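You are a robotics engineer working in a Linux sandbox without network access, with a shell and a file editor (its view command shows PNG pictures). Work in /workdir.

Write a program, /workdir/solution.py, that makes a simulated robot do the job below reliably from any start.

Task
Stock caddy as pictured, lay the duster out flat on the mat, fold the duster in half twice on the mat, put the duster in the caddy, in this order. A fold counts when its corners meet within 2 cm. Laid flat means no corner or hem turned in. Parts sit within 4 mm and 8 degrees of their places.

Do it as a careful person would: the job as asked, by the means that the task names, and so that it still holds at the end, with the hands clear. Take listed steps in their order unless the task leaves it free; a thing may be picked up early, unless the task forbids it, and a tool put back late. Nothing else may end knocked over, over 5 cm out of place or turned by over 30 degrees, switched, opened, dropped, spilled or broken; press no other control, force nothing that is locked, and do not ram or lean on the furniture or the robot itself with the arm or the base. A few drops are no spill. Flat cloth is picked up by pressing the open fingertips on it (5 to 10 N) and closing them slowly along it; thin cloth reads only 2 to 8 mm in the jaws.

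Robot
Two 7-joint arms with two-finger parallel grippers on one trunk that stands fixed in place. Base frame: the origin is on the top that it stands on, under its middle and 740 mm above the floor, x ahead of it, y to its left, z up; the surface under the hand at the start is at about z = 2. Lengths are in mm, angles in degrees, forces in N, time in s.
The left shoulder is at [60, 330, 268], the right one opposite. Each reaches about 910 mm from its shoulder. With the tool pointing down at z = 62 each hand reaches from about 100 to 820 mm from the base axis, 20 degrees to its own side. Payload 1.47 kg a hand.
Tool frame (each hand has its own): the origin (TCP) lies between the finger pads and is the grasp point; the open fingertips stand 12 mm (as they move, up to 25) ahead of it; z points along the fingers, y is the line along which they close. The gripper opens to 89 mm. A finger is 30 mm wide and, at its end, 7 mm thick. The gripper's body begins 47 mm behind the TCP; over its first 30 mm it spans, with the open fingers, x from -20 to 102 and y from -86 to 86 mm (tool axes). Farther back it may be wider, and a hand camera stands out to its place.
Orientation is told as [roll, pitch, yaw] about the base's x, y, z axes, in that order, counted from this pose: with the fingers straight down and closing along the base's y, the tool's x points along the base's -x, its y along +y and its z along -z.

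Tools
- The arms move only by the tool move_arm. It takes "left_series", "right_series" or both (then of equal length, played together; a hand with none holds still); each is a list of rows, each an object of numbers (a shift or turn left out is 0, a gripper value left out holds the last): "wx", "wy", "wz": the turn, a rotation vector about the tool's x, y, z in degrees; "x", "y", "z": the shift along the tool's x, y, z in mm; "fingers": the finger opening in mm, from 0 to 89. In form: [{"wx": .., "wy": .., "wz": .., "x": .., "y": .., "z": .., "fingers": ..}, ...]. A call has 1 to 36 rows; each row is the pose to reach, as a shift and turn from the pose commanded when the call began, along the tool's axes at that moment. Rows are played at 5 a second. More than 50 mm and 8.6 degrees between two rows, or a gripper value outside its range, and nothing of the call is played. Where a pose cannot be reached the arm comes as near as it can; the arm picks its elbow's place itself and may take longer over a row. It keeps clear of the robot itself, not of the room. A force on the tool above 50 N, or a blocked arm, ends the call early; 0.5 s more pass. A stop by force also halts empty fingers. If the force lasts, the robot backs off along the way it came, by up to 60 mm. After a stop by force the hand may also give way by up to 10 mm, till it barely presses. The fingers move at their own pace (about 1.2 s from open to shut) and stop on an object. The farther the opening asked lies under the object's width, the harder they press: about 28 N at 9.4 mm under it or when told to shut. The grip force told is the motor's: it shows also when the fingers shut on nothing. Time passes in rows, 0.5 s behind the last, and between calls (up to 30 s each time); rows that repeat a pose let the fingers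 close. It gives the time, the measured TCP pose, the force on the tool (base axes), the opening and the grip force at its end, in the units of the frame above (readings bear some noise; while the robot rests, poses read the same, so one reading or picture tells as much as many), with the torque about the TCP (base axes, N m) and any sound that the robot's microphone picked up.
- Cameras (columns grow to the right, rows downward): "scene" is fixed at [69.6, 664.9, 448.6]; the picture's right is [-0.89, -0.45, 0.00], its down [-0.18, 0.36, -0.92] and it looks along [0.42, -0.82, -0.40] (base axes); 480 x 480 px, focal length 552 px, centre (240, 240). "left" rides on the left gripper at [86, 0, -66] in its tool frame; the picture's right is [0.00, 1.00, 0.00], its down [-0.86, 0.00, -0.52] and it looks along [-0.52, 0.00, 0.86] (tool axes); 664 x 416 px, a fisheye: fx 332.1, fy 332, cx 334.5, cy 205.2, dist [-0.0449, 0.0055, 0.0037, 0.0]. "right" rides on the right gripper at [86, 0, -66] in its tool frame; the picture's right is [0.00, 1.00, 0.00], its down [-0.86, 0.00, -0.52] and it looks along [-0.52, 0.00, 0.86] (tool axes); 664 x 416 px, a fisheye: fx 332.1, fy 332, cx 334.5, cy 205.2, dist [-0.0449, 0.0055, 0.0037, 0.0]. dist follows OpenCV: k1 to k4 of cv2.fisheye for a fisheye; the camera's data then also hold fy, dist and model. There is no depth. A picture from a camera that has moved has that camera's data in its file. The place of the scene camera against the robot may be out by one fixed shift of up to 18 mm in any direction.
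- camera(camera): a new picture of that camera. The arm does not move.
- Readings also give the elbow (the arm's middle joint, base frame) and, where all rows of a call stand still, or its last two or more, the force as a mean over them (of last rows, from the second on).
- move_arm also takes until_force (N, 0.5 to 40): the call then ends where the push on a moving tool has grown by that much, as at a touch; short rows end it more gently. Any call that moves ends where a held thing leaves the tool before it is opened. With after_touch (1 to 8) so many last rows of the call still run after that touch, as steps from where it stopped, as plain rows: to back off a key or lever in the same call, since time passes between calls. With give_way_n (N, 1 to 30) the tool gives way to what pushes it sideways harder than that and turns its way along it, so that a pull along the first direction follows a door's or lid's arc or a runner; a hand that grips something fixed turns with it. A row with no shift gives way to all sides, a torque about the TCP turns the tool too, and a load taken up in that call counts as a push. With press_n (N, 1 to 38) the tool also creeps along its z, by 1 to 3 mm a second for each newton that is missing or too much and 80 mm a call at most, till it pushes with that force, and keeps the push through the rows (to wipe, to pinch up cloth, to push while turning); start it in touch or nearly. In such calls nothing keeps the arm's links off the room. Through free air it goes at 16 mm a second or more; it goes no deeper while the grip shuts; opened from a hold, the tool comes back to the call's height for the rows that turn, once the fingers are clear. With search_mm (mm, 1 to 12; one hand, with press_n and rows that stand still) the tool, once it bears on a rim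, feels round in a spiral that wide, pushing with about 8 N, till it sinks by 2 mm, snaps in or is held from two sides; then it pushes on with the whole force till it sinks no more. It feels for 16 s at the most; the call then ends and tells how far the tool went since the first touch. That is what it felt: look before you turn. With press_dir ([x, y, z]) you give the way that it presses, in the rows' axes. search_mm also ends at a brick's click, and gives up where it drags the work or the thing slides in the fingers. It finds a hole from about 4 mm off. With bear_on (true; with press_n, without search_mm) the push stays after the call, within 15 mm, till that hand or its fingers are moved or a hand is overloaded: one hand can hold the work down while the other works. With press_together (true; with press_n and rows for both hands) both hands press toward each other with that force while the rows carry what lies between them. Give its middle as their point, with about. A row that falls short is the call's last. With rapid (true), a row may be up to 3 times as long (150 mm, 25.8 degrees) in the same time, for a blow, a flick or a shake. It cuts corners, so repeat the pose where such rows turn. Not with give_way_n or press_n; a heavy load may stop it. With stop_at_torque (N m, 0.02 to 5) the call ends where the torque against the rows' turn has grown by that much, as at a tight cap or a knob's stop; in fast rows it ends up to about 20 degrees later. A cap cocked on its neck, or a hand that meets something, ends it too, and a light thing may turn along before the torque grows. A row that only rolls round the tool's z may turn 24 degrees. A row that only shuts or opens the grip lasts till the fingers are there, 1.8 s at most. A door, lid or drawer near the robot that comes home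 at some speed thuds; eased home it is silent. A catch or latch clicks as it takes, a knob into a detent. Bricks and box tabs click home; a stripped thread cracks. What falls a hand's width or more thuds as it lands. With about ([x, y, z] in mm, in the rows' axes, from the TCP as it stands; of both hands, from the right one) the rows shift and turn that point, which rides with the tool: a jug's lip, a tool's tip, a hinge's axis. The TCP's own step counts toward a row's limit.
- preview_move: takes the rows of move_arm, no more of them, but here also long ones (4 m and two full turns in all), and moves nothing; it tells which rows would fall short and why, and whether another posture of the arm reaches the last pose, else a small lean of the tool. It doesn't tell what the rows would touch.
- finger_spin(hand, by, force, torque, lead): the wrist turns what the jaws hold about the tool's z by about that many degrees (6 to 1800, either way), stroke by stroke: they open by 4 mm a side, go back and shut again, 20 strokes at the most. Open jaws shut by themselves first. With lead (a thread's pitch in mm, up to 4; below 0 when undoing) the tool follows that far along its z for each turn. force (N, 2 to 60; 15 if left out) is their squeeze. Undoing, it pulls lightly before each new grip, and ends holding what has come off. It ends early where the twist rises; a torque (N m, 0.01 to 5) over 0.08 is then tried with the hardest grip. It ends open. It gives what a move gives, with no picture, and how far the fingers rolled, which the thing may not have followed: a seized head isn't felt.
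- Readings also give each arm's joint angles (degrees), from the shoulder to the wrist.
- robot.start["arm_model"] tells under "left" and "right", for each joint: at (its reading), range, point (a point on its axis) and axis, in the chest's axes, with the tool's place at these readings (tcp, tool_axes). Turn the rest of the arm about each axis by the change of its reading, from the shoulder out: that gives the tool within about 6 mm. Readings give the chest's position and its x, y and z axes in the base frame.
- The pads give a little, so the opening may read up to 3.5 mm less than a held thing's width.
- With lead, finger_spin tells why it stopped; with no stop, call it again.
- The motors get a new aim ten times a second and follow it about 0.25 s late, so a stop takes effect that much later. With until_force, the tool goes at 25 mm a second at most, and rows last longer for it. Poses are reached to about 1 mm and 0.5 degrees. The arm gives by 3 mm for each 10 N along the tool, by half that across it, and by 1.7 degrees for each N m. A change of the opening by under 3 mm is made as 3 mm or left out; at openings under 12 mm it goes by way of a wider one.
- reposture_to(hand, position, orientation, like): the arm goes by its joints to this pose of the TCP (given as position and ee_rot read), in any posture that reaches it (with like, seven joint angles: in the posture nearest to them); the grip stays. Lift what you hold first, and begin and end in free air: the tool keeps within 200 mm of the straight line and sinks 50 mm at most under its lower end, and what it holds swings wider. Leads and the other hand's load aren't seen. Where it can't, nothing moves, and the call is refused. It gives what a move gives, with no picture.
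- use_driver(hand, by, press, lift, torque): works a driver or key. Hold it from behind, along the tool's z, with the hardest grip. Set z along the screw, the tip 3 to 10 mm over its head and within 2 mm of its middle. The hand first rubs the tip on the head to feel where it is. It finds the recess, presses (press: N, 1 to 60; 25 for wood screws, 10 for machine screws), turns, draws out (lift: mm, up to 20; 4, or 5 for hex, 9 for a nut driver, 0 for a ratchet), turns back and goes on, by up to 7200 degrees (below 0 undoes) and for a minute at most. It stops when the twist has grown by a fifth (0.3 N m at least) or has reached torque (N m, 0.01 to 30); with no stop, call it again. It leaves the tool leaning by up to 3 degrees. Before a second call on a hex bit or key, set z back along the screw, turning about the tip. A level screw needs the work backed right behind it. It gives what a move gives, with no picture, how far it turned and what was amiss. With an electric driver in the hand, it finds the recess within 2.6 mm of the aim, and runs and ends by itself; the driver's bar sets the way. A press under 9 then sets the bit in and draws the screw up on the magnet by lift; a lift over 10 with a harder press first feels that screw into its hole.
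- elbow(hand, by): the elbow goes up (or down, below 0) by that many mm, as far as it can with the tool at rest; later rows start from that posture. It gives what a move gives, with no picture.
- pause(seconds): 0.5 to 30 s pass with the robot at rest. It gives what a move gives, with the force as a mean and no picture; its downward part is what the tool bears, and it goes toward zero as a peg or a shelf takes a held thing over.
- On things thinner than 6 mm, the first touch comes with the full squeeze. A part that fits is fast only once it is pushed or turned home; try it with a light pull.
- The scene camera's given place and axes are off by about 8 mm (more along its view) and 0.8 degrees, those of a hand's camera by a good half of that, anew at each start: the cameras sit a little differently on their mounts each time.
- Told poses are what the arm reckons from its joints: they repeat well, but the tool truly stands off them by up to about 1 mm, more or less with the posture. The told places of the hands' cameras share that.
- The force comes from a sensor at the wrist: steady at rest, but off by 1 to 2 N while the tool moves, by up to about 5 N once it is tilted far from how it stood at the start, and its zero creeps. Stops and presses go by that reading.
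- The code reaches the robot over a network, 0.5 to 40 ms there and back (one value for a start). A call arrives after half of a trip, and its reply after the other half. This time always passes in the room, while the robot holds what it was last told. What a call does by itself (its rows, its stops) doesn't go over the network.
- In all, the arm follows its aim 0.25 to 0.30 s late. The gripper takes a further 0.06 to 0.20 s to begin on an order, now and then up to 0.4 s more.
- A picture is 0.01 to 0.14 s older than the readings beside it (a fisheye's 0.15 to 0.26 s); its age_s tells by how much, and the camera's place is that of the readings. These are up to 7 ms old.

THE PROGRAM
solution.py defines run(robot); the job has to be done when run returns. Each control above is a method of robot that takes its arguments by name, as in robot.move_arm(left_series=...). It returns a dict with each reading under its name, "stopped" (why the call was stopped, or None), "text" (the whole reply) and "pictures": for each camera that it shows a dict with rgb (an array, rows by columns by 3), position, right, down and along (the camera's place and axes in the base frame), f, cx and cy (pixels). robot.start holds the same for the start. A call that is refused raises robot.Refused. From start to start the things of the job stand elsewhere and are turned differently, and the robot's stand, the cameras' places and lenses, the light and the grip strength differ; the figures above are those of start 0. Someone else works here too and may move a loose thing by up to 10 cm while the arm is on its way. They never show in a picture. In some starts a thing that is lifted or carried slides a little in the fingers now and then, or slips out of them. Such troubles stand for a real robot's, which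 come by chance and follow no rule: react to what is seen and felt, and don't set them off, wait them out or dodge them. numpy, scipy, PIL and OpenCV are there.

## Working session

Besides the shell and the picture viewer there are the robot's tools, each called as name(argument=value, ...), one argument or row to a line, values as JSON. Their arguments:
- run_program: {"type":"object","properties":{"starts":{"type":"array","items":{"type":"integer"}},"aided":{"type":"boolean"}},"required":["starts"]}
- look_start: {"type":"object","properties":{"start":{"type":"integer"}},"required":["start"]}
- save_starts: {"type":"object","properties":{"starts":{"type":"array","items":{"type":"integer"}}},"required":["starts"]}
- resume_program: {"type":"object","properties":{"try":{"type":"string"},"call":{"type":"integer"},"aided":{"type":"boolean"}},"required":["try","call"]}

Start 0 reads:
t: 0.0
left_position: [418.5, 197.5, 252.1]
left_ee_rot: [0.0, 0.0, 0.0]
left_force: [0.0, 0.0, 0.0]
left_ft_torque: [0.0, 0.0, 0.0]
left_opening: 88.8
left_finger_force: 0.0
left_joint angles: [37.8, -18.4, -15.7, 130.9, -5.3, 66.9, -155.0]
left_elbow: [33.0, 369.1, 562.1]
right_position: [358.9, -156.3, 329.5]
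right_ee_rot: [0.0, 0.0, 0.1]
right_force: [0.0, 0.0, 0.0]
right_ft_torque: [0.0, 0.0, 0.0]
right_opening: 88.8
right_finger_force: 0.0
right_joint angles: [60.1, -28.7, -23.0, 124.8, -11.0, 82.1, -138.9]
right_elbow: [28.9, -425.2, 548.0]
chest position: [0.1, 0.0, 268.2]
chest axes: [[1.0, 0.0004, 0.0], [-0.0004, 1.0, 0.0], [0.0, 0.0, 1.0]]
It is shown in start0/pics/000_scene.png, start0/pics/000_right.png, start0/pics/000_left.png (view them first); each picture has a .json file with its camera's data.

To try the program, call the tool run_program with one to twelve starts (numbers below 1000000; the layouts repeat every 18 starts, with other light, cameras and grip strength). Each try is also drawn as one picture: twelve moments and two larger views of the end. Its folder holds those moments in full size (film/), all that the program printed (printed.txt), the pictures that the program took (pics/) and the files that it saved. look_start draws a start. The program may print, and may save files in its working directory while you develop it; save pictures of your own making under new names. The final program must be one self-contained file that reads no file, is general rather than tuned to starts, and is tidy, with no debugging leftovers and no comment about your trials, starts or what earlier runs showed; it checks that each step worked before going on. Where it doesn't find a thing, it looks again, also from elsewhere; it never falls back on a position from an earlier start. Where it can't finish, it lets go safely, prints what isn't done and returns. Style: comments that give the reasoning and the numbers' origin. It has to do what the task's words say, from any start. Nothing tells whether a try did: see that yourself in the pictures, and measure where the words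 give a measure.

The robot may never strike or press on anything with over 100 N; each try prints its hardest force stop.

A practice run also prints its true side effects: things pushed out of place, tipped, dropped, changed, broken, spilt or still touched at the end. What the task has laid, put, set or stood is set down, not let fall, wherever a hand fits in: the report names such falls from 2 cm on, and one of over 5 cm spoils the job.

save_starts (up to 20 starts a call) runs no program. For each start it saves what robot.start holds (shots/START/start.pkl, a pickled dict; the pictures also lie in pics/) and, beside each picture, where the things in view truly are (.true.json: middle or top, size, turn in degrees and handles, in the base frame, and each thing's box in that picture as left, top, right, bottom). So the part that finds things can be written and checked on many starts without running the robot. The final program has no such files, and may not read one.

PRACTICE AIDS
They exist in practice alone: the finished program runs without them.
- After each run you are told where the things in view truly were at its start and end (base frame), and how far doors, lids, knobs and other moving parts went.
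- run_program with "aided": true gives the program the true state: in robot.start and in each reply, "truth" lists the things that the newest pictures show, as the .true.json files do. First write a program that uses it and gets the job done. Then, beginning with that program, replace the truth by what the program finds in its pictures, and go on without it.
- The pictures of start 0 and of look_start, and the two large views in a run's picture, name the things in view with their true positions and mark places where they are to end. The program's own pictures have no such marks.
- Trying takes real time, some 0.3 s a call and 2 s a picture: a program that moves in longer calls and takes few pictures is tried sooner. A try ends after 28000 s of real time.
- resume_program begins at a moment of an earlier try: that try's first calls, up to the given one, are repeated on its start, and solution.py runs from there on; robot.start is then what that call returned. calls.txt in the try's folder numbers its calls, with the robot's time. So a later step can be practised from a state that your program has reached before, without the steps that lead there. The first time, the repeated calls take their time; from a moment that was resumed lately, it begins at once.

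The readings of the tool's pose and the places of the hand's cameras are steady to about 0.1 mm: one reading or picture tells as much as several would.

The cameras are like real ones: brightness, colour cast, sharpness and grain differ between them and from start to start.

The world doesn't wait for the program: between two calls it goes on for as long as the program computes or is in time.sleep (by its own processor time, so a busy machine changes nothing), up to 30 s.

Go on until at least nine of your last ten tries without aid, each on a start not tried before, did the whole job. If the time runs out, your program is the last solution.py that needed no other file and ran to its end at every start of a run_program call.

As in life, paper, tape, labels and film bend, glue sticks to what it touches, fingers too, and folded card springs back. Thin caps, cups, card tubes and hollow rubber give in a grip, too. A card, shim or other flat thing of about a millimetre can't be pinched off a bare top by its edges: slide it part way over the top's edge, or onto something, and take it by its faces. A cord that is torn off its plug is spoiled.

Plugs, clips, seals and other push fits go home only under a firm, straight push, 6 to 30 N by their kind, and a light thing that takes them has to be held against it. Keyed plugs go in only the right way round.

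```bash
cd /workdir; ls -laR . | head -50; cat start0/pics/*.json; nproc; free -g; python3 -c "import sys,cv2,scipy,numpy;print(sys.version,cv2.__version__,scipy.__version__,numpy.__version__)"
```

```text
.:
total 16
drwxr-xr-x  4 agent agent 4096 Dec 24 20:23 .
drwxr-xr-x 22 root  root  4096 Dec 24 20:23 ..
drwxr-xr-x  2 agent agent 4096 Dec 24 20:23 pics
drwxr-xr-x  3 agent agent 4096 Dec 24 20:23 start0

./pics:
total 8
drwxr-xr-x 2 agent agent 4096 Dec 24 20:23 .
drwxr-xr-x 4 agent agent 4096 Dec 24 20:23 ..

./start0:
total 12
drwxr-xr-x 3 agent agent 4096 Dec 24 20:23 .
drwxr-xr-x 4 agent agent 4096 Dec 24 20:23 ..
drwxr-xr-x 2 agent agent 4096 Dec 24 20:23 pics

./start0/pics:
total 1120
drwxr-xr-x 2 agent agent   4096 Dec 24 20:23 .
drwxr-xr-x 3 agent agent   4096 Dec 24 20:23 ..
-rw-r--r-- 1 agent agent    263 Jan  1  1970 000_left.json
-rw-r--r-- 1 agent agent 377267 Jan  1  1970 000_left.png
-rw-r--r-- 1 agent agent    265 Jan  1  1970 000_right.json
-rw-r--r-- 1 agent agent 404474 Jan  1  1970 000_right.png
-rw-r--r-- 1 agent agent    193 Jan  1  1970 000_scene.json
-rw-r--r-- 1 agent agent 337877 Jan  1  1970 000_scene.png
{"position": [331.9, 197.1, 318.1], "right": [0.0001, 1.0, -0.0002], "down": [0.8558, 0.0, 0.5172], "along": [0.5172, -0.0003, -0.8558], "f": 332.1, "cx": 334.5, "cy": 205.2, "fy": 332.0, "dist": [-0.0449, 0.0055, 0.0037, 0.0], "model": "fisheye", "age_s": 0.175}{"position": [272.3, -157.1, 396.4], "right": [-0.0007, 1.0, -0.0005], "down": [0.8561, 0.0009, 0.5168], "along": [0.5168, -0.0, -0.8561], "f": 332.1, "cx": 334.5, "cy": 205.2, "fy": 332.0, "dist": [-0.0449, 0.0055, 0.0037, 0.0], "model": "fisheye", "age_s": 0.189}{"position": [69.6, 664.9, 448.6], "right": [-0.891, -0.454, 0.0], "down": [-0.1817, 0.3566, -0.9164], "along": [0.4161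, -0.8165, -0.4002], "f": 552.4, "cx": 240.0, "cy": 240.0, "age_s": 0.025}2
               total        used        free      shared  buff/cache   available
Mem:               3           0           3           0           0           3
Swap:              0           0           0
3.13.15 (main, Aug  5 2026, 12:25:43) [GCC 15.3.0] 4.12.0 1.16.1 2.3.5
```

View /workdir/start0/pics/000_scene.png

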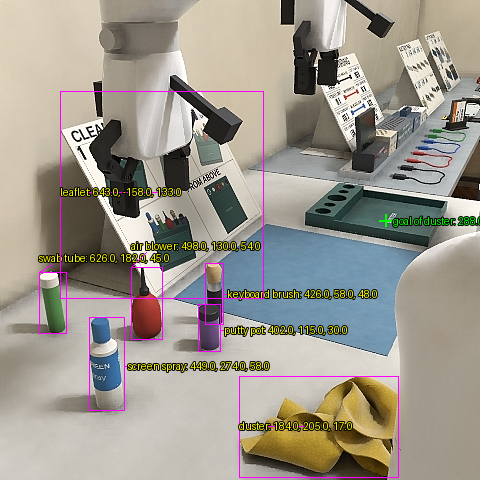

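View /workdir/start0/pics/000_left.png

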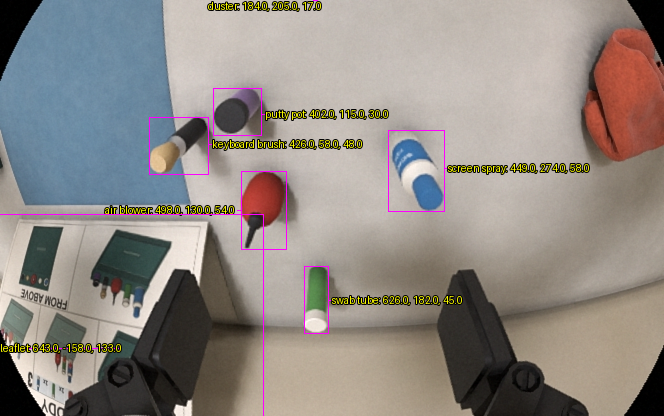

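View /workdir/start0/pics/000_right.png

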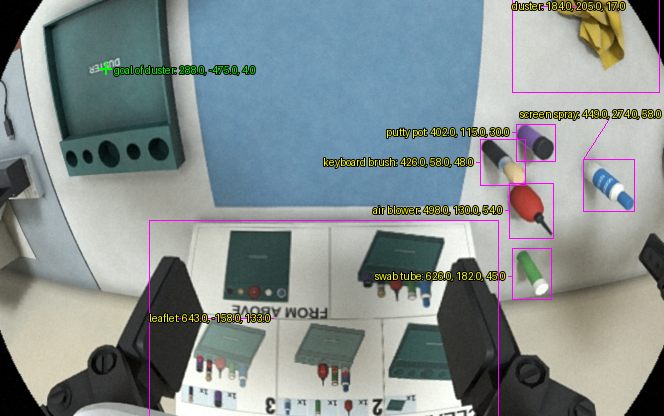

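save_starts(
  starts=[0,1,2,3,4,5,6,7,8,9,10,11,12,13,14,15,16,17],
)

```text
shots/0: start.pkl, pics/000_scene.true.json, pics/000_right.true.json, pics/000_left.true.json
shots/1: start.pkl, pics/000_scene.true.json, pics/000_right.true.json, pics/000_left.true.json
shots/2: start.pkl, pics/000_scene.true.json, pics/000_right.true.json, pics/000_left.true.json
shots/3: start.pkl, pics/000_scene.true.json, pics/000_right.true.json, pics/000_left.true.json
shots/4: start.pkl, pics/000_scene.true.json, pics/000_right.true.json, pics/000_left.true.json
shots/5: start.pkl, pics/000_scene.true.json, pics/000_right.true.json, pics/000_left.true.json
shots/6: start.pkl, pics/000_scene.true.json, pics/000_right.true.json, pics/000_left.true.json
shots/7: start.pkl, pics/000_scene.true.json, pics/000_right.true.json, pics/000_left.true.json
shots/8: start.pkl, pics/000_scene.true.json, pics/000_right.true.json, pics/000_left.true.json
shots/9: start.pkl, pics/000_scene.true.json, pics/000_right.true.json, pics/000_left.true.json
shots/10: start.pkl, pics/000_scene.true.json, pics/000_right.true.json, pics/000_left.true.json
shots/11: start.pkl, pics/000_scene.true.json, pics/000_right.true.json, pics/000_left.true.json
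shots/12: start.pkl, pics/000_scene.true.json, pics/000_right.true.json, pics/000_left.true.json
shots/13: start.pkl, pics/000_scene.true.json, pics/000_right.true.json, pics/000_left.true.json
shots/14: start.pkl, pics/000_scene.true.json, pics/000_right.true.json, pics/000_left.true.json
shots/15: start.pkl, pics/000_scene.true.json, pics/000_right.true.json, pics/000_left.true.json
shots/16: start.pkl, pics/000_scene.true.json, pics/000_right.true.json, pics/000_left.true.json
shots/17: start.pkl, pics/000_scene.true.json, pics/000_right.true.json, pics/000_left.true.json
```

look_start(
  start=1,
)

```text
t: 0.0
left_position: [380.9, 90.6, 326.1]
left_ee_rot: [0.0, 0.0, 0.0]
left_force: [0.0, 0.0, 0.0]
left_ft_torque: [0.0, 0.0, 0.0]
left_opening: 88.8
left_finger_force: 0.0
left_joint angles: [37.5, -15.3, -0.6, 116.7, -0.2, 78.6, -143.1]
left_elbow: [39.0, 347.2, 565.0]
right_position: [481.4, -361.5, 265.2]
right_ee_rot: [-0.1, 0.0, 0.1]
right_force: [0.0, 0.0, 0.0]
right_ft_torque: [0.0, 0.0, 0.0]
right_opening: 88.8
right_finger_force: 0.0
right_joint angles: [74.5, -31.7, -65.5, 120.2, -29.7, 76.2, -159.6]
right_elbow: [70.0, -473.0, 529.1]
chest position: [0.0, 0.2, 267.9]
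chest axes: [[1.0, 0.0004, 0.0], [-0.0004, 1.0, 0.0], [0.0, 0.0, 1.0]]
pictures: runs/002_start1/pics/000_scene.png, runs/002_start1/pics/000_right.png, runs/002_start1/pics/000_left.png
```

```bash
cd /workdir; ls shots/0 shots/0/pics; cat shots/0/pics/000_scene.true.json; echo; cat shots/0/pics/000_right.true.json; echo; python3 -c "
import pickle,pprint
d=pickle.load(open('shots/0/start.pkl','rb'))
for k,v in d.items():
    if k=='pictures':
        for c,p in v.items(): print(c,{a:(b if a!='rgb' else b.shape) for a,b in p.items()})
    else: print(k,':',v)
"
```

```text
shots/0:
pics
start.pkl

shots/0/pics:
000_left.json
000_left.png
000_left.true.json
000_right.json
000_right.png
000_right.true.json
000_scene.json
000_scene.png
000_scene.true.json
{"time_s": 0.0, "things": [{"name": "screen spray", "centre": [449.0, 274.0, 58.0], "size": [32.0, 32.0, 116.0], "yaw": 85.0, "tilt": 0, "foot_top_z": [0.0, 116.0], "box": [89, 317, 124, 410]}, {"name": "swab tube", "centre": [626.0, 182.0, 45.0], "size": [25.0, 25.0, 90.0], "yaw": -84.0, "tilt": 0, "foot_top_z": [0.0, 90.0], "box": [39, 272, 66, 333]}, {"name": "air blower", "centre": [498.0, 130.0, 54.0], "size": [42.0, 42.0, 108.0], "yaw": -149.0, "tilt": 0, "foot_top_z": [0.0, 108.0], "box": [131, 267, 162, 339]}, {"name": "keyboard brush", "centre": [426.0, 58.0, 48.0], "size": [24.0, 24.0, 96.0], "yaw": -137.0, "tilt": 0, "foot_top_z": [0.0, 96.0], "box": [205, 263, 223, 324]}, {"name": "putty pot", "centre": [402.0, 115.0, 30.0], "size": [29.0, 29.0, 60.0], "yaw": 148.0, "tilt": 0, "foot_top_z": [0.0, 60.0], "box": [198, 304, 220, 351]}, {"name": "duster", "centre": [184.0, 205.0, 17.0], "corners": [[96.0, 129.0, 1.0], [189.0, 121.0, 2.0], [280.0, 258.0, 1.0], [108.0, 250.0, 17.0]], "top_z": 50.0, "own_corners":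 [[280.0, 258.0, 1.0], [250.0, 203.0, 29.0], [96.0, 129.0, 1.0], [108.0, 250.0, 17.0]], "lies_open": 0.25, "box": [239, 376, 398, 477]}, {"name": "mat", "top": [347.0, -150.0, 2.0], "size": [356.0, 346.0], "yaw": -90.0}, {"name": "caddy", "top": [288.0, -475.0, 4.0], "size": [216.0, 188.0], "yaw": -90.0}, {"name": "leaflet", "centre": [643.0, -158.0, 133.0], "size": [420.0, 193.0, 265.0], "yaw": -89.0, "tilt": 0, "foot_top_z": [0.0, 265.0], "box": [60, 91, 263, 298]}]}
{"time_s": 0.0, "things": [{"name": "screen spray", "centre": [449.0, 274.0, 58.0], "size": [32.0, 32.0, 116.0], "yaw": 85.0, "tilt": 0, "foot_top_z": [0.0, 116.0], "box": [583, 159, 634, 211]}, {"name": "swab tube", "centre": [626.0, 182.0, 45.0], "size": [25.0, 25.0, 90.0], "yaw": -84.0, "tilt": 0, "foot_top_z": [0.0, 90.0], "box": [512, 248, 551, 299]}, {"name": "air blower", "centre": [498.0, 130.0, 54.0], "size": [42.0, 42.0, 108.0], "yaw": -149.0, "tilt": 0, "foot_top_z": [0.0, 108.0], "box": [509, 183, 553, 238]}, {"name": "keyboard brush", "centre": [426.0, 58.0, 48.0], "size": [24.0, 24.0, 96.0], "yaw": -137.0, "tilt": 0, "foot_top_z": [0.0, 96.0], "box": [480, 139, 525, 185]}, {"name": "putty pot", "centre": [402.0, 115.0, 30.0], "size": [29.0, 29.0, 60.0], "yaw": 148.0, "tilt": 0, "foot_top_z": [0.0, 60.0], "box": [516, 124, 555, 161]}, {"name": "duster", "centre": [184.0, 205.0, 17.0], "corners": [[96.0, 129.0, 1.0], [189.0, 121.0, 2.0], [280.0, 258.0, 1.0], [108.0, 250.0, 17.0]], "top_z": 50.0, "own_corners": [[280.0, 258.0, 1.0], [250.0, 203.0, 29.0], [96.0, 129.0, 1.0], [108.0, 250.0, 17.0]], "lies_open": 0.25, "box": [512, -86, 659, 92]}, {"name": "mat", "top": [347.0, -150.0, 2.0], "size": [356.0, 346.0], "yaw": -90.0}, {"name": "caddy", "top": [288.0, -475.0, 4.0], "size": [216.0, 188.0],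 "yaw": -90.0}, {"name": "leaflet", "centre": [643.0, -158.0, 133.0], "size": [420.0, 193.0, 265.0], "yaw": -89.0, "tilt": 0, "foot_top_z": [0.0, 265.0], "box": [149, 220, 498, 422]}]}
stopped : None
text : t: 0.0
left_position: [418.5, 197.5, 252.1]
left_ee_rot: [0.0, 0.0, 0.0]
left_force: [0.0, 0.0, 0.0]
left_ft_torque: [0.0, 0.0, 0.0]
left_opening: 88.8
left_finger_force: 0.0
left_joint angles: [37.8, -18.4, -15.7, 130.9, -5.3, 66.9, -155.0]
left_elbow: [33.0, 369.1, 562.1]
right_position: [358.9, -156.3, 329.5]
right_ee_rot: [0.0, 0.0, 0.1]
right_force: [0.0, 0.0, 0.0]
right_ft_torque: [0.0, 0.0, 0.0]
right_opening: 88.8
right_finger_force: 0.0
right_joint angles: [60.1, -28.7, -23.0, 124.8, -11.0, 82.1, -138.9]
right_elbow: [28.9, -425.2, 548.0]
chest position: [0.1, 0.0, 268.2]
chest axes: [[1.0, 0.0004, 0.0], [-0.0004, 1.0, 0.0], [0.0, 0.0, 1.0]]
t : 0.0
left_position : [418.5, 197.5, 252.1]
left_ee_rot : [0.0, 0.0, 0.0]
left_force : [0.0, 0.0, 0.0]
left_ft_torque : [0.0, 0.0, 0.0]
left_opening : 88.8
left_finger_force : 0.0
left_joint angles : [37.8, -18.4, -15.7, 130.9, -5.3, 66.9, -155.0]
left_elbow : [33.0, 369.1, 562.1]
right_position : [358.9, -156.3, 329.5]
right_ee_rot : [0.0, 0.0, 0.1]
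right_force : [0.0, 0.0, 0.0]
right_ft_torque : [0.0, 0.0, 0.0]
right_opening : 88.8
right_finger_force : 0.0
right_joint angles : [60.1, -28.7, -23.0, 124.8, -11.0, 82.1, -138.9]
right_elbow : [28.9, -425.2, 548.0]
chest position : [0.1, 0.0, 268.2]
chest axes : [[1.0, 0.0004, 0.0], [-0.0004, 1.0, 0.0], [0.0, 0.0, 1.0]]
scene {'position': array([ 69.6, 664.9, 448.6]), 'right': array([-0.891, -0.454,  0.   ]), 'down': array([-0.1817,  0.3566, -0.9164]), 'along': array([ 0.4161, -0.8165, -0.4002]), 'f': 552.4, 'cx': 240.0, 'cy': 240.0, 'age_s': 0.025, 'rgb': (480, 480, 3)}
right {'position': array([ 272.3, -157.1,  396.4]), 'right': array([-7.e-04,  1.e+00, -5.e-04]), 'down': array([0.8561, 0.0009, 0.5168]), 'along': array([ 0.5168, -0.    , -0.8561]), 'f': 332.1, 'cx': 334.5, 'cy': 205.2, 'fy': 332.0, 'dist': array([-0.0449,  0.0055,  0.0037,  0.    ]), 'model': 'fisheye', 'age_s': 0.189, 'rgb': (416, 664, 3)}
left {'position': array([331.9, 197.1, 318.1]), 'right': array([ 1.e-04,  1.e+00, -2.e-04]), 'down': array([0.8558, 0.    , 0.5172]), 'along': array([ 5.172e-01, -3.000e-04, -8.558e-01]), 'f': 332.1, 'cx': 334.5, 'cy': 205.2, 'fy': 332.0, 'dist': array([-0.0449,  0.0055,  0.0037,  0.    ]), 'model': 'fisheye', 'age_s': 0.175, 'rgb': (416, 664, 3)}
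arm_model : {'left': {'at': [37.79, -18.43, -15.7, 130.93, -5.34, 66.92, -155.04], 'range': [[-175.0, 175.0], [-116.0, 118.0], [-175.0, 175.0], [-3.0, 181.0], [-175.0, 175.0], [-95.0, 178.0], [-175.0, 175.0]], 'point': [[60.0, 330.0, 0.0], [60.0, 330.0, 0.0], [-13.2, 386.8, 278.0], [33.4, 368.6, 294.0], [349.5, 229.4, 230.9], [349.5, 229.4, 230.9], [418.5, 197.3, 133.9]], 'axis': [[0.0, 0.0, -1.0], [0.6128, 0.7903, 0.0], [0.2499, -0.1938, -0.9487], [0.3871, 0.9181, -0.0856], [-0.8343, 0.3883, 0.3915], [0.422, 0.9066, 0.0002], [-0.0006, 0.0001, 1.0]], 'slides': [False, False, False, False, False, False, False], 'tcp': [418.6, 197.3, -15.9], 'tool_axes': [[-1.0, 0.0, -0.0006], [0.0, 1.0, -0.0001], [0.0006, -0.0001, -1.0]]}, 'right': {'at': [60.09, -28.7, -23.03, 124.78, -10.95, 82.14, -138.91], 'range': [[-175.0, 175.0], [-116.0, 118.0], [-175.0, 175.0], [-3.0, 181.0], [-175.0, 175.0], [-95.0, 178.0], [-175.0, 175.0]], 'point': [[60.0, -330.0, 0.0], [60.0, -330.0, 0.0], [-10.2, -452.0, 257.0], [28.8, -425.5, 280.2], [301.7, -206.4, 308.6], [301.7, -206.4, 308.6], [359.0, -156.4, 211.5]], 'axis': [[0.0, 0.0, 1.0], [-0.8668, 0.4987, 0.0], [-0.2395, -0.4163, 0.8771], [-0.6265, 0.7564, 0.1879], [0.7458, 0.6519, -0.1373], [-0.6581, 0.7529, -0.0003], [-0.0002, -0.0006, -1.0]], 'slides': [False, False, False, False, False, False, False], 'tcp': [358.9, -156.5, 61.8], 'tool_axes': [[-1.0, -0.0011, 0.0002], [-0.0011, 1.0, -0.0006], [-0.0002, -0.0006, -1.0]]}}
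```

```bash
cd /workdir; mkdir -p v; python3 -c "
import pickle,numpy as np,cv2
for g in range(3):
  rows=[]
  for s in range(g*6,g*6+6):
    d=pickle.load(open(f'shots/{s}/start.pkl','rb'))['pictures']
    r=np.hstack([cv2.resize(d['scene']['rgb'],(416,416)),d['right']['rgb'],d['left']['rgb']])
    r=r.copy();cv2.putText(r,str(s),(5,30),0,1,(255,0,0),2)
    rows.append(r)
  cv2.imwrite(f'v/st{g}a.png',np.vstack(rows[:3])[:,:,::-1])
  cv2.imwrite(f'v/st{g}b.png',np.vstack(rows[3:])[:,:,::-1])
"
```

```text
(no output)
```

View /workdir/v/st0a.png

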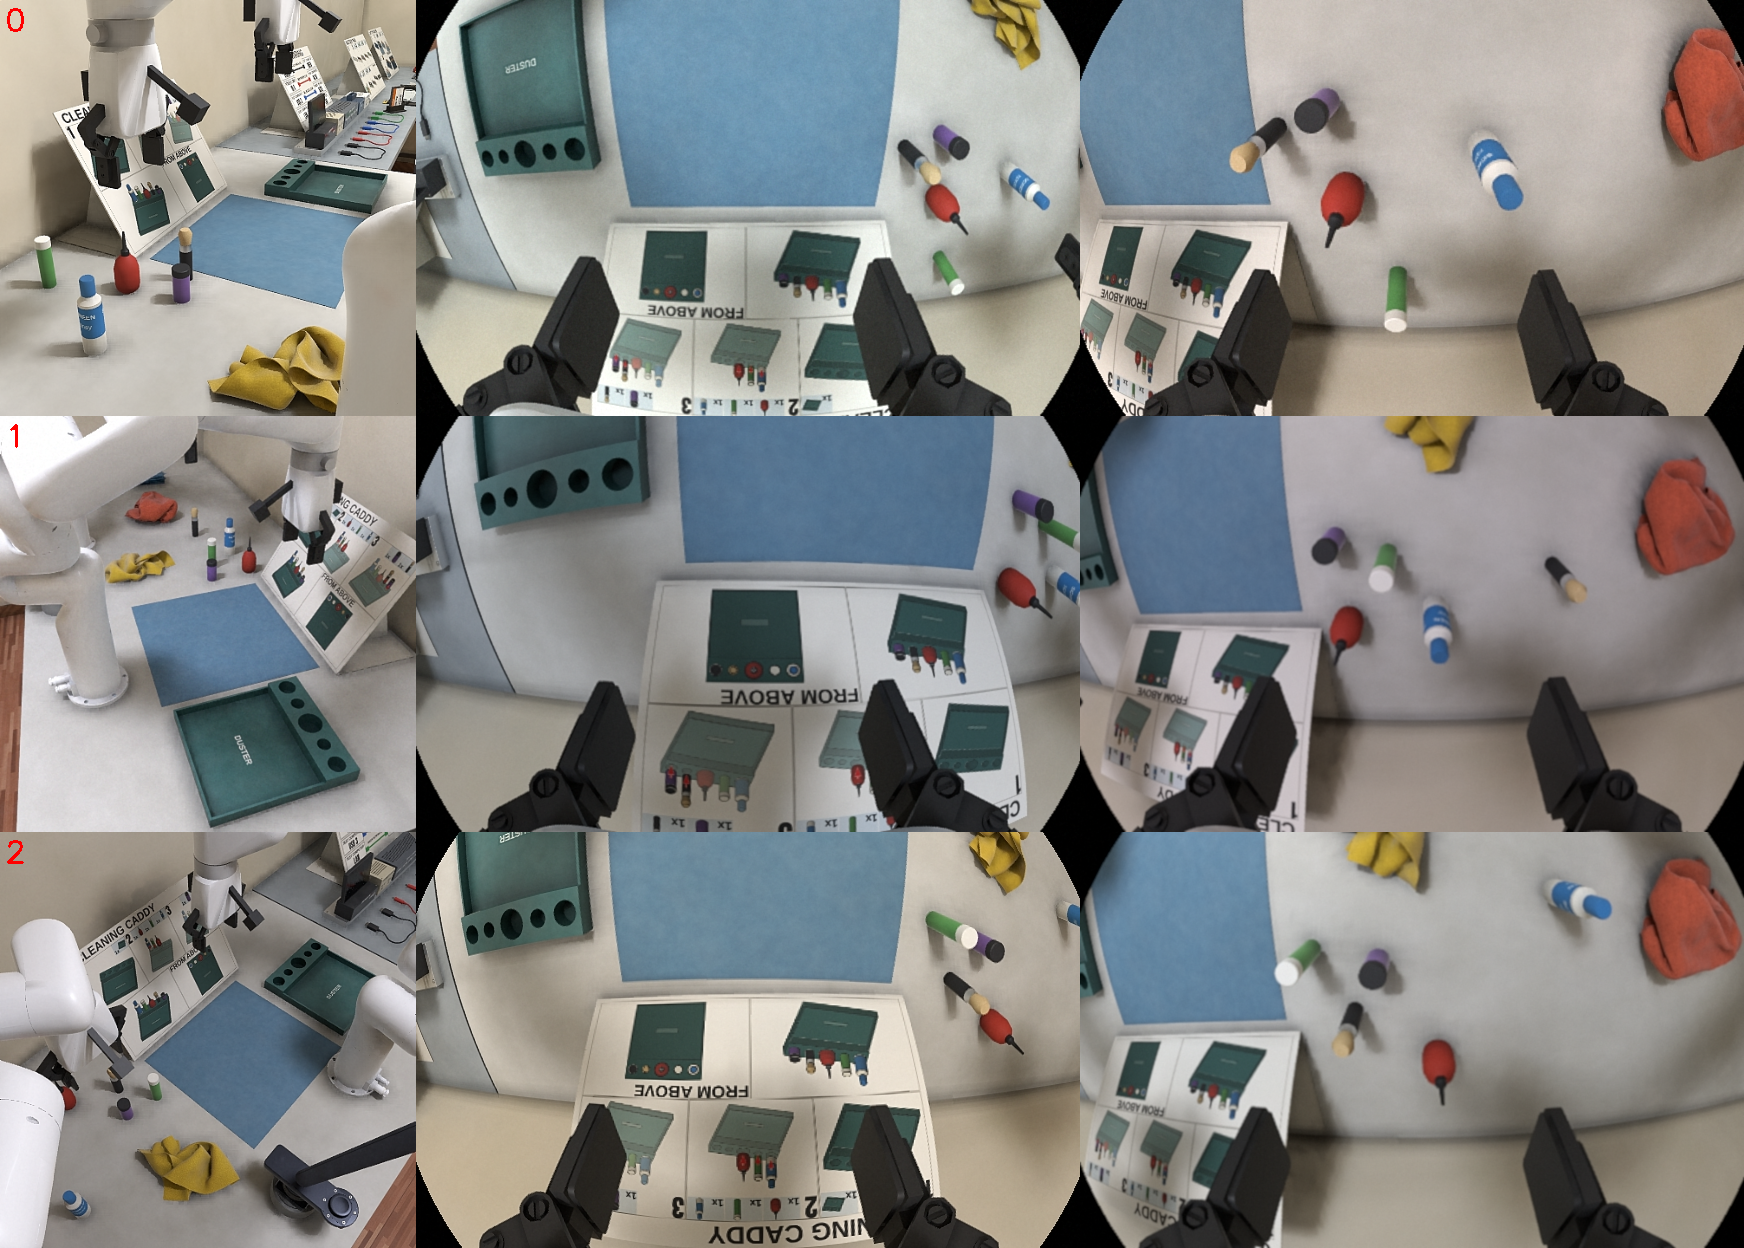

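View /workdir/v/st0b.png

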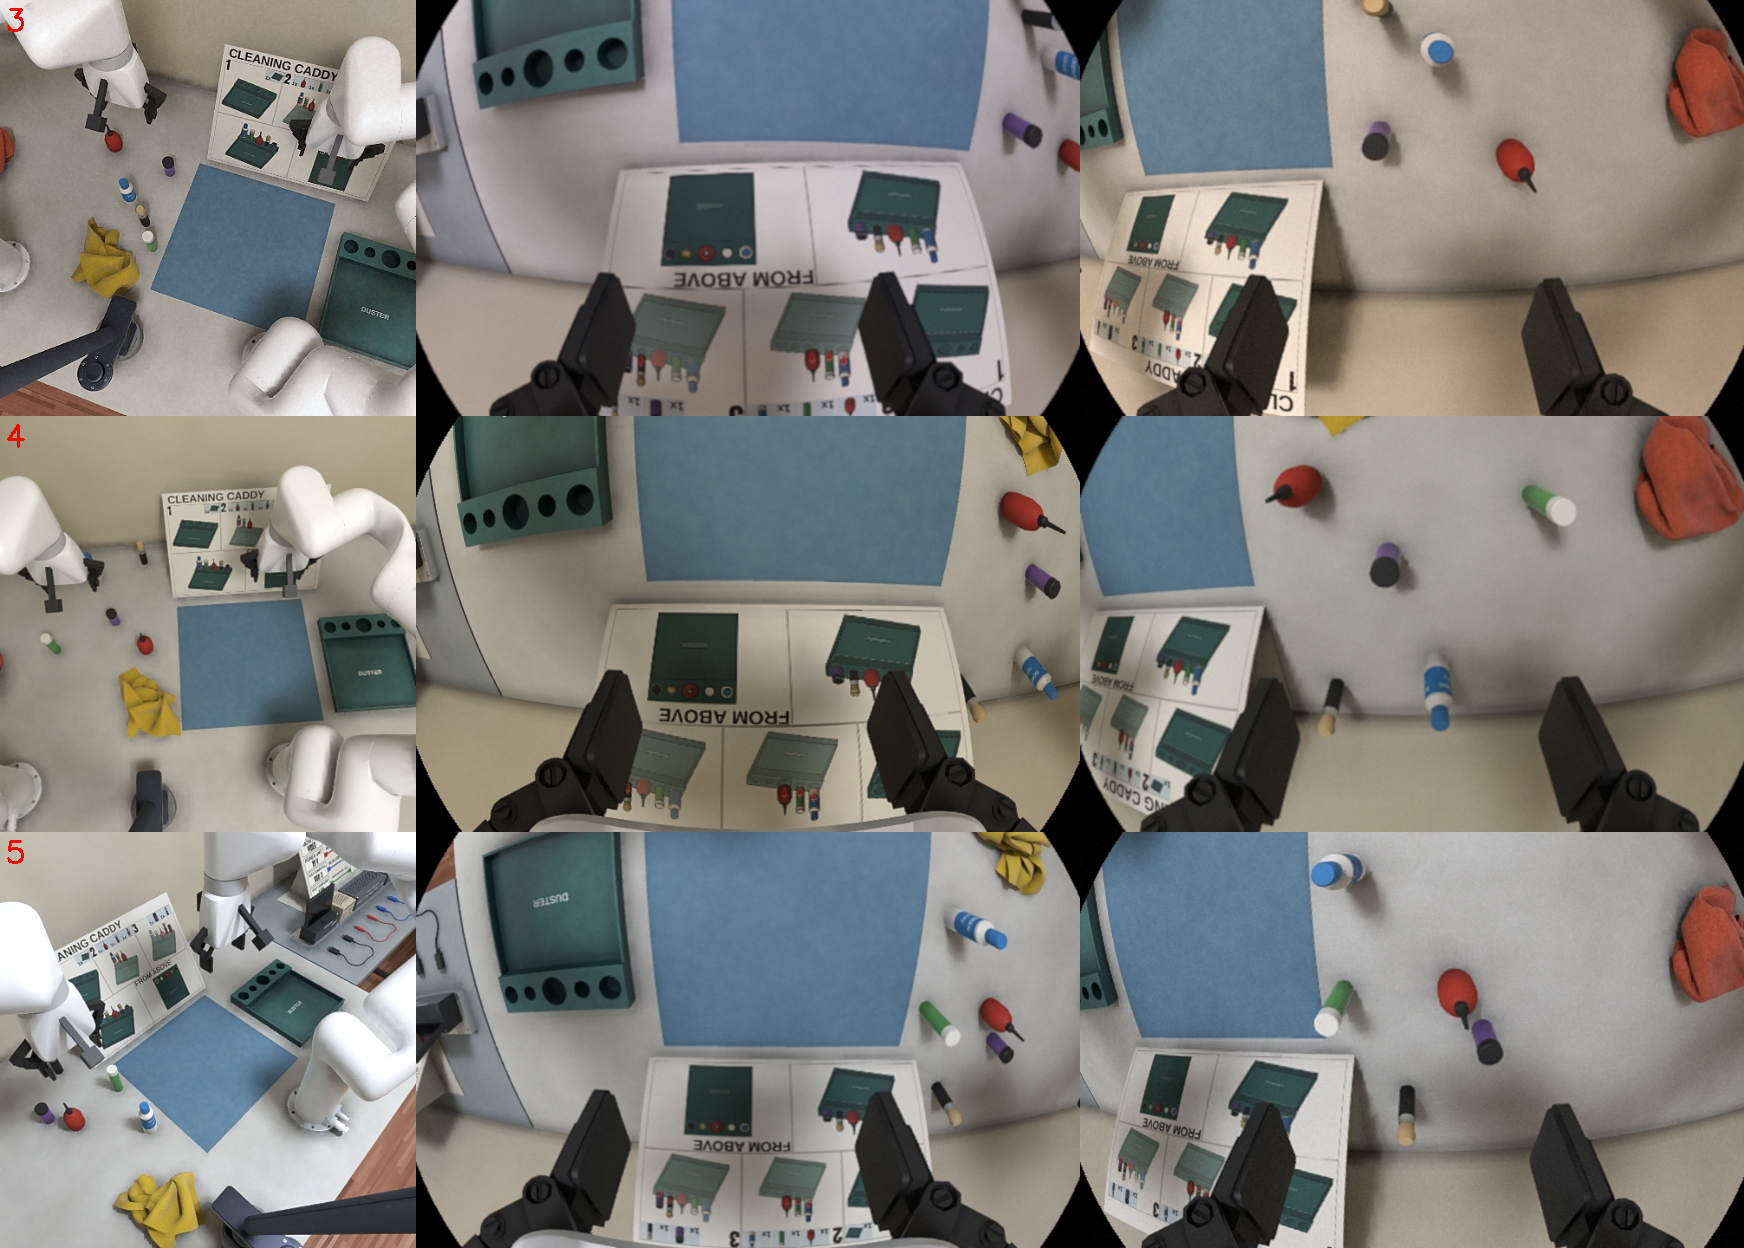

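```bash
cd /workdir; python3 -c "
import json,pickle
for s in range(18):
    th={}
    for c in ['scene','left','right']:
        for t in json.load(open(f'shots/{s}/pics/000_{c}.true.json'))['things']: th[t['name']]=t
    d=pickle.load(open(f'shots/{s}/start.pkl','rb'))
    print('---',s,d['left_position'],d['right_position'],d['pictures']['scene']['position'], d['chest position'])
    for n,t in th.items():
        if n=='duster': print('  ',n,t['centre'],t['top_z'],t['lies_open'])
        else: print('  ',n,t.get('centre',t.get('top')),t['size'],t['yaw'])
"
```

```text
--- 0 [418.5, 197.5, 252.1] [358.9, -156.3, 329.5] [ 69.6 664.9 448.6] [0.1, 0.0, 268.2]
   screen spray [449.0, 274.0, 58.0] [32.0, 32.0, 116.0] 85.0
   swab tube [626.0, 182.0, 45.0] [25.0, 25.0, 90.0] -84.0
   air blower [498.0, 130.0, 54.0] [42.0, 42.0, 108.0] -149.0
   keyboard brush [426.0, 58.0, 48.0] [24.0, 24.0, 96.0] -137.0
   putty pot [402.0, 115.0, 30.0] [29.0, 29.0, 60.0] 148.0
   duster [184.0, 205.0, 17.0] 50.0 0.25
   mat [347.0, -150.0, 2.0] [356.0, 346.0] -90.0
   caddy [288.0, -475.0, 4.0] [216.0, 188.0] -90.0
   leaflet [643.0, -158.0, 133.0] [420.0, 193.0, 265.0] -89.0
--- 1 [380.9, 90.6, 326.1] [481.4, -361.5, 265.2] [  85.8 -996.6  640.7] [0.0, 0.2, 267.9]
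   screen spray [513.0, 117.0, 58.0] [32.0, 32.0, 116.0] -50.0
   swab tube [437.0, 57.0, 45.0] [25.0, 25.0, 90.0] -144.0
   air blower [530.0, 0.0, 54.0] [42.0, 42.0, 108.0] -174.0
   keyboard brush [448.0, 274.0, 48.0] [24.0, 24.0, 96.0] -112.0
   putty pot [414.0, -9.0, 30.0] [29.0, 29.0, 60.0] -168.0
   duster [224.0, 112.0, 17.0] 52.0 0.27
   mat [347.0, -250.0, 2.0] [356.0, 346.0] -90.0
   caddy [317.0, -575.0, 15.0] [226.0, 256.0, 30.0] -90.0
   leaflet [641.0, -255.0, 133.0] [420.0, 193.0, 265.0] -91.0
--- 2 [363.2, 147.4, 309.6] [408.6, -218.3, 323.1] [-48.  303.1 943.6] [0.1, -0.0, 268.0]
   screen spray [302.0, 315.0, 58.0] [32.0, 32.0, 116.0] -14.0
   swab tube [376.0, 29.0, 45.0] [25.0, 25.0, 90.0] -26.0
   air blower [520.0, 182.0, 54.0] [42.0, 42.0, 108.0] -3.0
   keyboard brush [458.0, 77.0, 48.0] [24.0, 24.0, 96.0] -132.0
   putty pot [393.0, 108.0, 30.0] [29.0, 29.0, 60.0] -130.0
   duster [209.0, 108.0, 17.0] 58.0 0.25
   mat [297.0, -200.0, 2.0] [356.0, 346.0] -90.0
   caddy [238.0, -525.0, 4.0] [216.0, 188.0] -90.0
   leaflet [587.0, -209.0, 133.0] [420.0, 193.0, 265.0] -89.0
--- 3 [382.4, 82.5, 325.6] [439.6, -304.2, 269.4] [ -41.2 -237.2 1033.5] [-0.0, 0.0, 268.1]
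   screen spray [316.0, 107.0, 58.0] [32.0, 32.0, 116.0] 93.0
   swab tube [219.0, 12.0, 45.0] [25.0, 25.0, 90.0] 12.0
   air blower [447.0, 208.0, 54.0] [42.0, 42.0, 108.0] 157.0
   keyboard brush [273.0, 51.0, 48.0] [24.0, 24.0, 96.0] 146.0
   putty pot [423.0, 44.0, 30.0] [29.0, 29.0, 60.0] -61.0
   duster [155.0, 106.0, 19.0] 59.0 0.25
   mat [297.0, -200.0, 2.0] [356.0, 346.0] -90.0
   caddy [267.0, -525.0, 15.0] [226.0, 256.0, 30.0] -90.0
   leaflet [591.0, -241.0, 133.0] [420.0, 193.0, 265.0] -88.0
--- 4 [442.4, 135.5, 288.9] [455.1, -310.0, 264.5] [  -5.2 -132.1 1035.2] [0.1, -0.0, 268.0]
   screen spray [639.0, 163.0, 58.0] [32.0, 32.0, 116.0] 112.0
   swab tube [412.0, 263.0, 45.0] [25.0, 25.0, 90.0] 108.0
   air blower [398.0, 18.0, 54.0] [42.0, 42.0, 108.0] -117.0
   keyboard brush [681.0, 22.0, 48.0] [24.0, 24.0, 96.0] 88.0
   putty pot [487.0, 105.0, 30.0] [29.0, 29.0, 60.0] 70.0
   duster [248.0, 19.0, 16.0] 50.0 0.26
   mat [347.0, -250.0, 2.0] [356.0, 346.0] -90.0
   caddy [317.0, -575.0, 15.0] [226.0, 256.0, 30.0] -90.0
   leaflet [646.0, -270.0, 133.0] [420.0, 193.0, 265.0] -90.0Traceback (most recent call last):
  File "<string>", line 11, in <module>
    else: print('  ',n,t.get('centre',t.get('top')),t['size'],t['yaw'])
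                                                    ~^^^^^^^^
KeyError: 'size'
```

```bash
cd /workdir; python3 -c "
import json,pickle
for s in range(5,18):
    th={}
    for c in ['scene','left','right']:
        for t in json.load(open(f'shots/{s}/pics/000_{c}.true.json'))['things']: th[t['name']]=t
    d=pickle.load(open(f'shots/{s}/start.pkl','rb'))
    print('---',s,d['left_position'],d['right_position'],d['pictures']['scene']['position'])
    o=''
    for n,t in th.items():
        if n=='duster': o+=f' duster {t[\"centre\"]}'
        elif n in('mat','caddy','leaflet'): o+=f' {n} {t.get(\"centre\",t.get(\"top\"))} {t.get(\"size\")} {t.get(\"yaw\")};'
        elif 'size' in t: o+=f' {n[:5]} {t[\"centre\"][:2]}'
        else: o+=' '+str(t)
    print(o.replace('.0',''))
"
```

```text
--- 5 [388.9, 44.0, 294.5] [348.7, -304.3, 333.6] [-59.1 169.3 842.5]
 scree [312, -22] swab  [454, -39] air b [446, 91] keybo [609, 34] putty [508, 129] duster [162, 76, 20] mat [347, -250, 2] [356, 346] -90; caddy [317, -575, 15] [226, 256, 30] -90; leaflet [638, -245, 133] [420, 193, 265] -91;
--- 6 [385.9, 68.0, 316.7] [380.9, -262.9, 350.2] [  45.8 -977.2  623.1]
 scree [401, -3] swab  [452, 10] air b [569, -4] keybo [457, 133] putty [410, 142] duster [216, 86, 15] mat [347, -250, 2] [356, 346] -90; caddy [288, -575, 4] [216, 188] -90; leaflet [637, -309, 133] [420, 193, 265] -90;
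--- 7 [419.4, 194.1, 276.1] [370.3, -125.5, 333.1] [-114.4  255.7  816.5]
 scree [451, 214] swab  [540, 110] air b [470, 146] keybo [340, 80] putty [552, 161] duster [253, 138, 20] mat [347, -150, 2] [356, 346] -90; caddy [288, -475, 4] [216, 188] -90; leaflet [640, -164, 133] [420, 193, 265] -89;
--- 8 [462.4, 13.6, 290.2] [437.3, -418.2, 266.7] [-160.3  245.2  719.7]
 scree [401, -34] swab  [242, -8] air b [375, 93] keybo [462, 99] putty [582, 49] duster [148, 68, 19] mat [297, -250, 2] [356, 346] -90; caddy [267, -575, 15] [226, 256, 30] -90; leaflet [594, -267, 133] [420, 193, 265] -91;
--- 9 [454.1, 88.3, 245.3] [388.5, -251.4, 336.9] [-104.6    4.1 1025. ]
 scree [289, 102] swab  [301, 206] air b [363, 276] keybo [255, 13] putty [492, 124] duster [98, 125, 17] mat [247, -200, 2] [356, 346] -90; caddy [217, -525, 15] [226, 256, 30] -90; leaflet [546, -220, 133] [420, 193, 265] -90;
--- 10 [364.5, 141.8, 333.2] [371.4, -124.9, 345.8] [  70.8 -901.5  607.5]
 scree [440, 222] swab  [491, 236] air b [453, 57] keybo [504, 168] putty [555, 177] duster [242, 170, 16] mat [347, -150, 2] [356, 346] -90; caddy [288, -475, 4] [216, 188] -90; leaflet [646, -170, 133] [420, 193, 265] -90;
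--- 11 [448.7, 268.6, 269.0] [369.7, -128.0, 321.5] [ 18.4 350.  906.2]
 scree [361, 156] swab  [501, 218] air b [475, 103] keybo [462, 329] putty [610, 136] duster [212, 166, 19] mat [347, -150, 2] [356, 346] -90; caddy [288, -475, 4] [216, 188] -90; leaflet [637, -175, 133] [420, 193, 265] -89; {'name': 'red t-shirt', 'centre': [348, 587, 30], 'corners': [[244, 618, 2], [288, 508, 35], [429, 528, 50], [378, 712, 19]], 'top_z': 78, 'own_corners': [[313, 598, 2], [323, 656, 2], [304, 619, 23], [383, 587, 2]], 'lies_open': 0.21, 'neck': [381, 651, 2], 'box': [644, 77, 695, 182]}
--- 12 [379.6, 95.1, 304.8] [380.1, -264.9, 303.0] [  -18.9 -1017.1   532.2]
 scree [446, 98] swab  [473, 200] air b [414, -28] keybo [556, 242] putty [601, 94] duster [218, 18, 17] mat [347, -250, 2] [356, 346] -90; caddy [317, -575, 15] [226, 256, 30] -90; leaflet [646, -287, 133] [420, 193, 265] -90;
--- 13 [317.4, 42.8, 398.3] [378.4, -265.4, 293.6] [   21.6 -1090.3   408.7]
 scree [345, -16] swab  [438, 96] air b [413, -50] keybo [628, 64] putty [513, -37] duster [220, 88, 18] mat [347, -250, 2] [356, 346] -90; caddy [317, -575, 15] [226, 256, 30] -90; leaflet [646, -270, 133] [420, 193, 265] -90;
--- 14 [367.2, 136.2, 347.9] [355.5, -164.0, 380.2] [    6.6 -1194.3   856.3]
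 scree [335, 95] swab  [411, 176] air b [541, 204] keybo [560, 301] putty [438, 118] duster [201, 198, 15] mat [347, -150, 2] [356, 346] -90; caddy [288, -475, 4] [216, 188] -90; leaflet [645, -152, 133] [420, 193, 265] -89;
--- 15 [414.2, 206.5, 320.8] [375.4, -113.1, 301.8] [ 114.6 -889.9  615.8]
 scree [437, 348] swab  [612, 85] air b [429, 108] keybo [480, 181] putty [672, 184] duster [176, 164, 15] mat [347, -150, 2] [356, 346] -90; caddy [288, -475, 4] [216, 188] -90; leaflet [646, -187, 133] [420, 193, 265] -90;
--- 16 [456.5, 78.8, 398.4] [454.1, -359.5, 299.4] [ 10.4 201.4 873.5]
 scree [334, -24] swab  [563, 0] air b [403, 58] keybo [617, 26] putty [486, 129] duster [184, 88, 15] mat [347, -250, 2] [356, 346] -90; caddy [317, -575, 15] [226, 256, 30] -90; leaflet [646, -257, 133] [420, 193, 265] -91;
--- 17 [430.7, 279.2, 246.1] [445.9, -123.1, 243.8] [-76.  274.5 918.7]
 scree [427, 175] swab  [453, 233] air b [545, 137] keybo [347, 322] putty [493, 290] duster [263, 156, 18] mat [347, -150, 2] [356, 346] -90; caddy [317, -475, 15] [226, 256, 30] -90; leaflet [646, -170, 133] [420, 193, 265] -90; {'name': 'red t-shirt', 'centre': [348, 587, 30], 'corners': [[244, 617, 2], [288, 508, 35], [429, 528, 50], [378, 712, 19]], 'top_z': 78, 'own_corners': [[313, 598, 2], [323, 656, 2], [304, 619, 23], [383, 587, 2]], 'lies_open': 0.21, 'neck': [382, 650, 2]}
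```

```bash
cd /workdir; python3 -c "
import pickle,numpy as np,cv2
ims=[cv2.resize(pickle.load(open(f'shots/{s}/start.pkl','rb'))['pictures']['scene']['rgb'],(420,420)) for s in range(6,18)]
cv2.imwrite('v/sc.png',np.vstack([np.hstack(ims[i*4:i*4+4]) for i in range(3)])[:,:,::-1])
"
```

```text
(no output)
```

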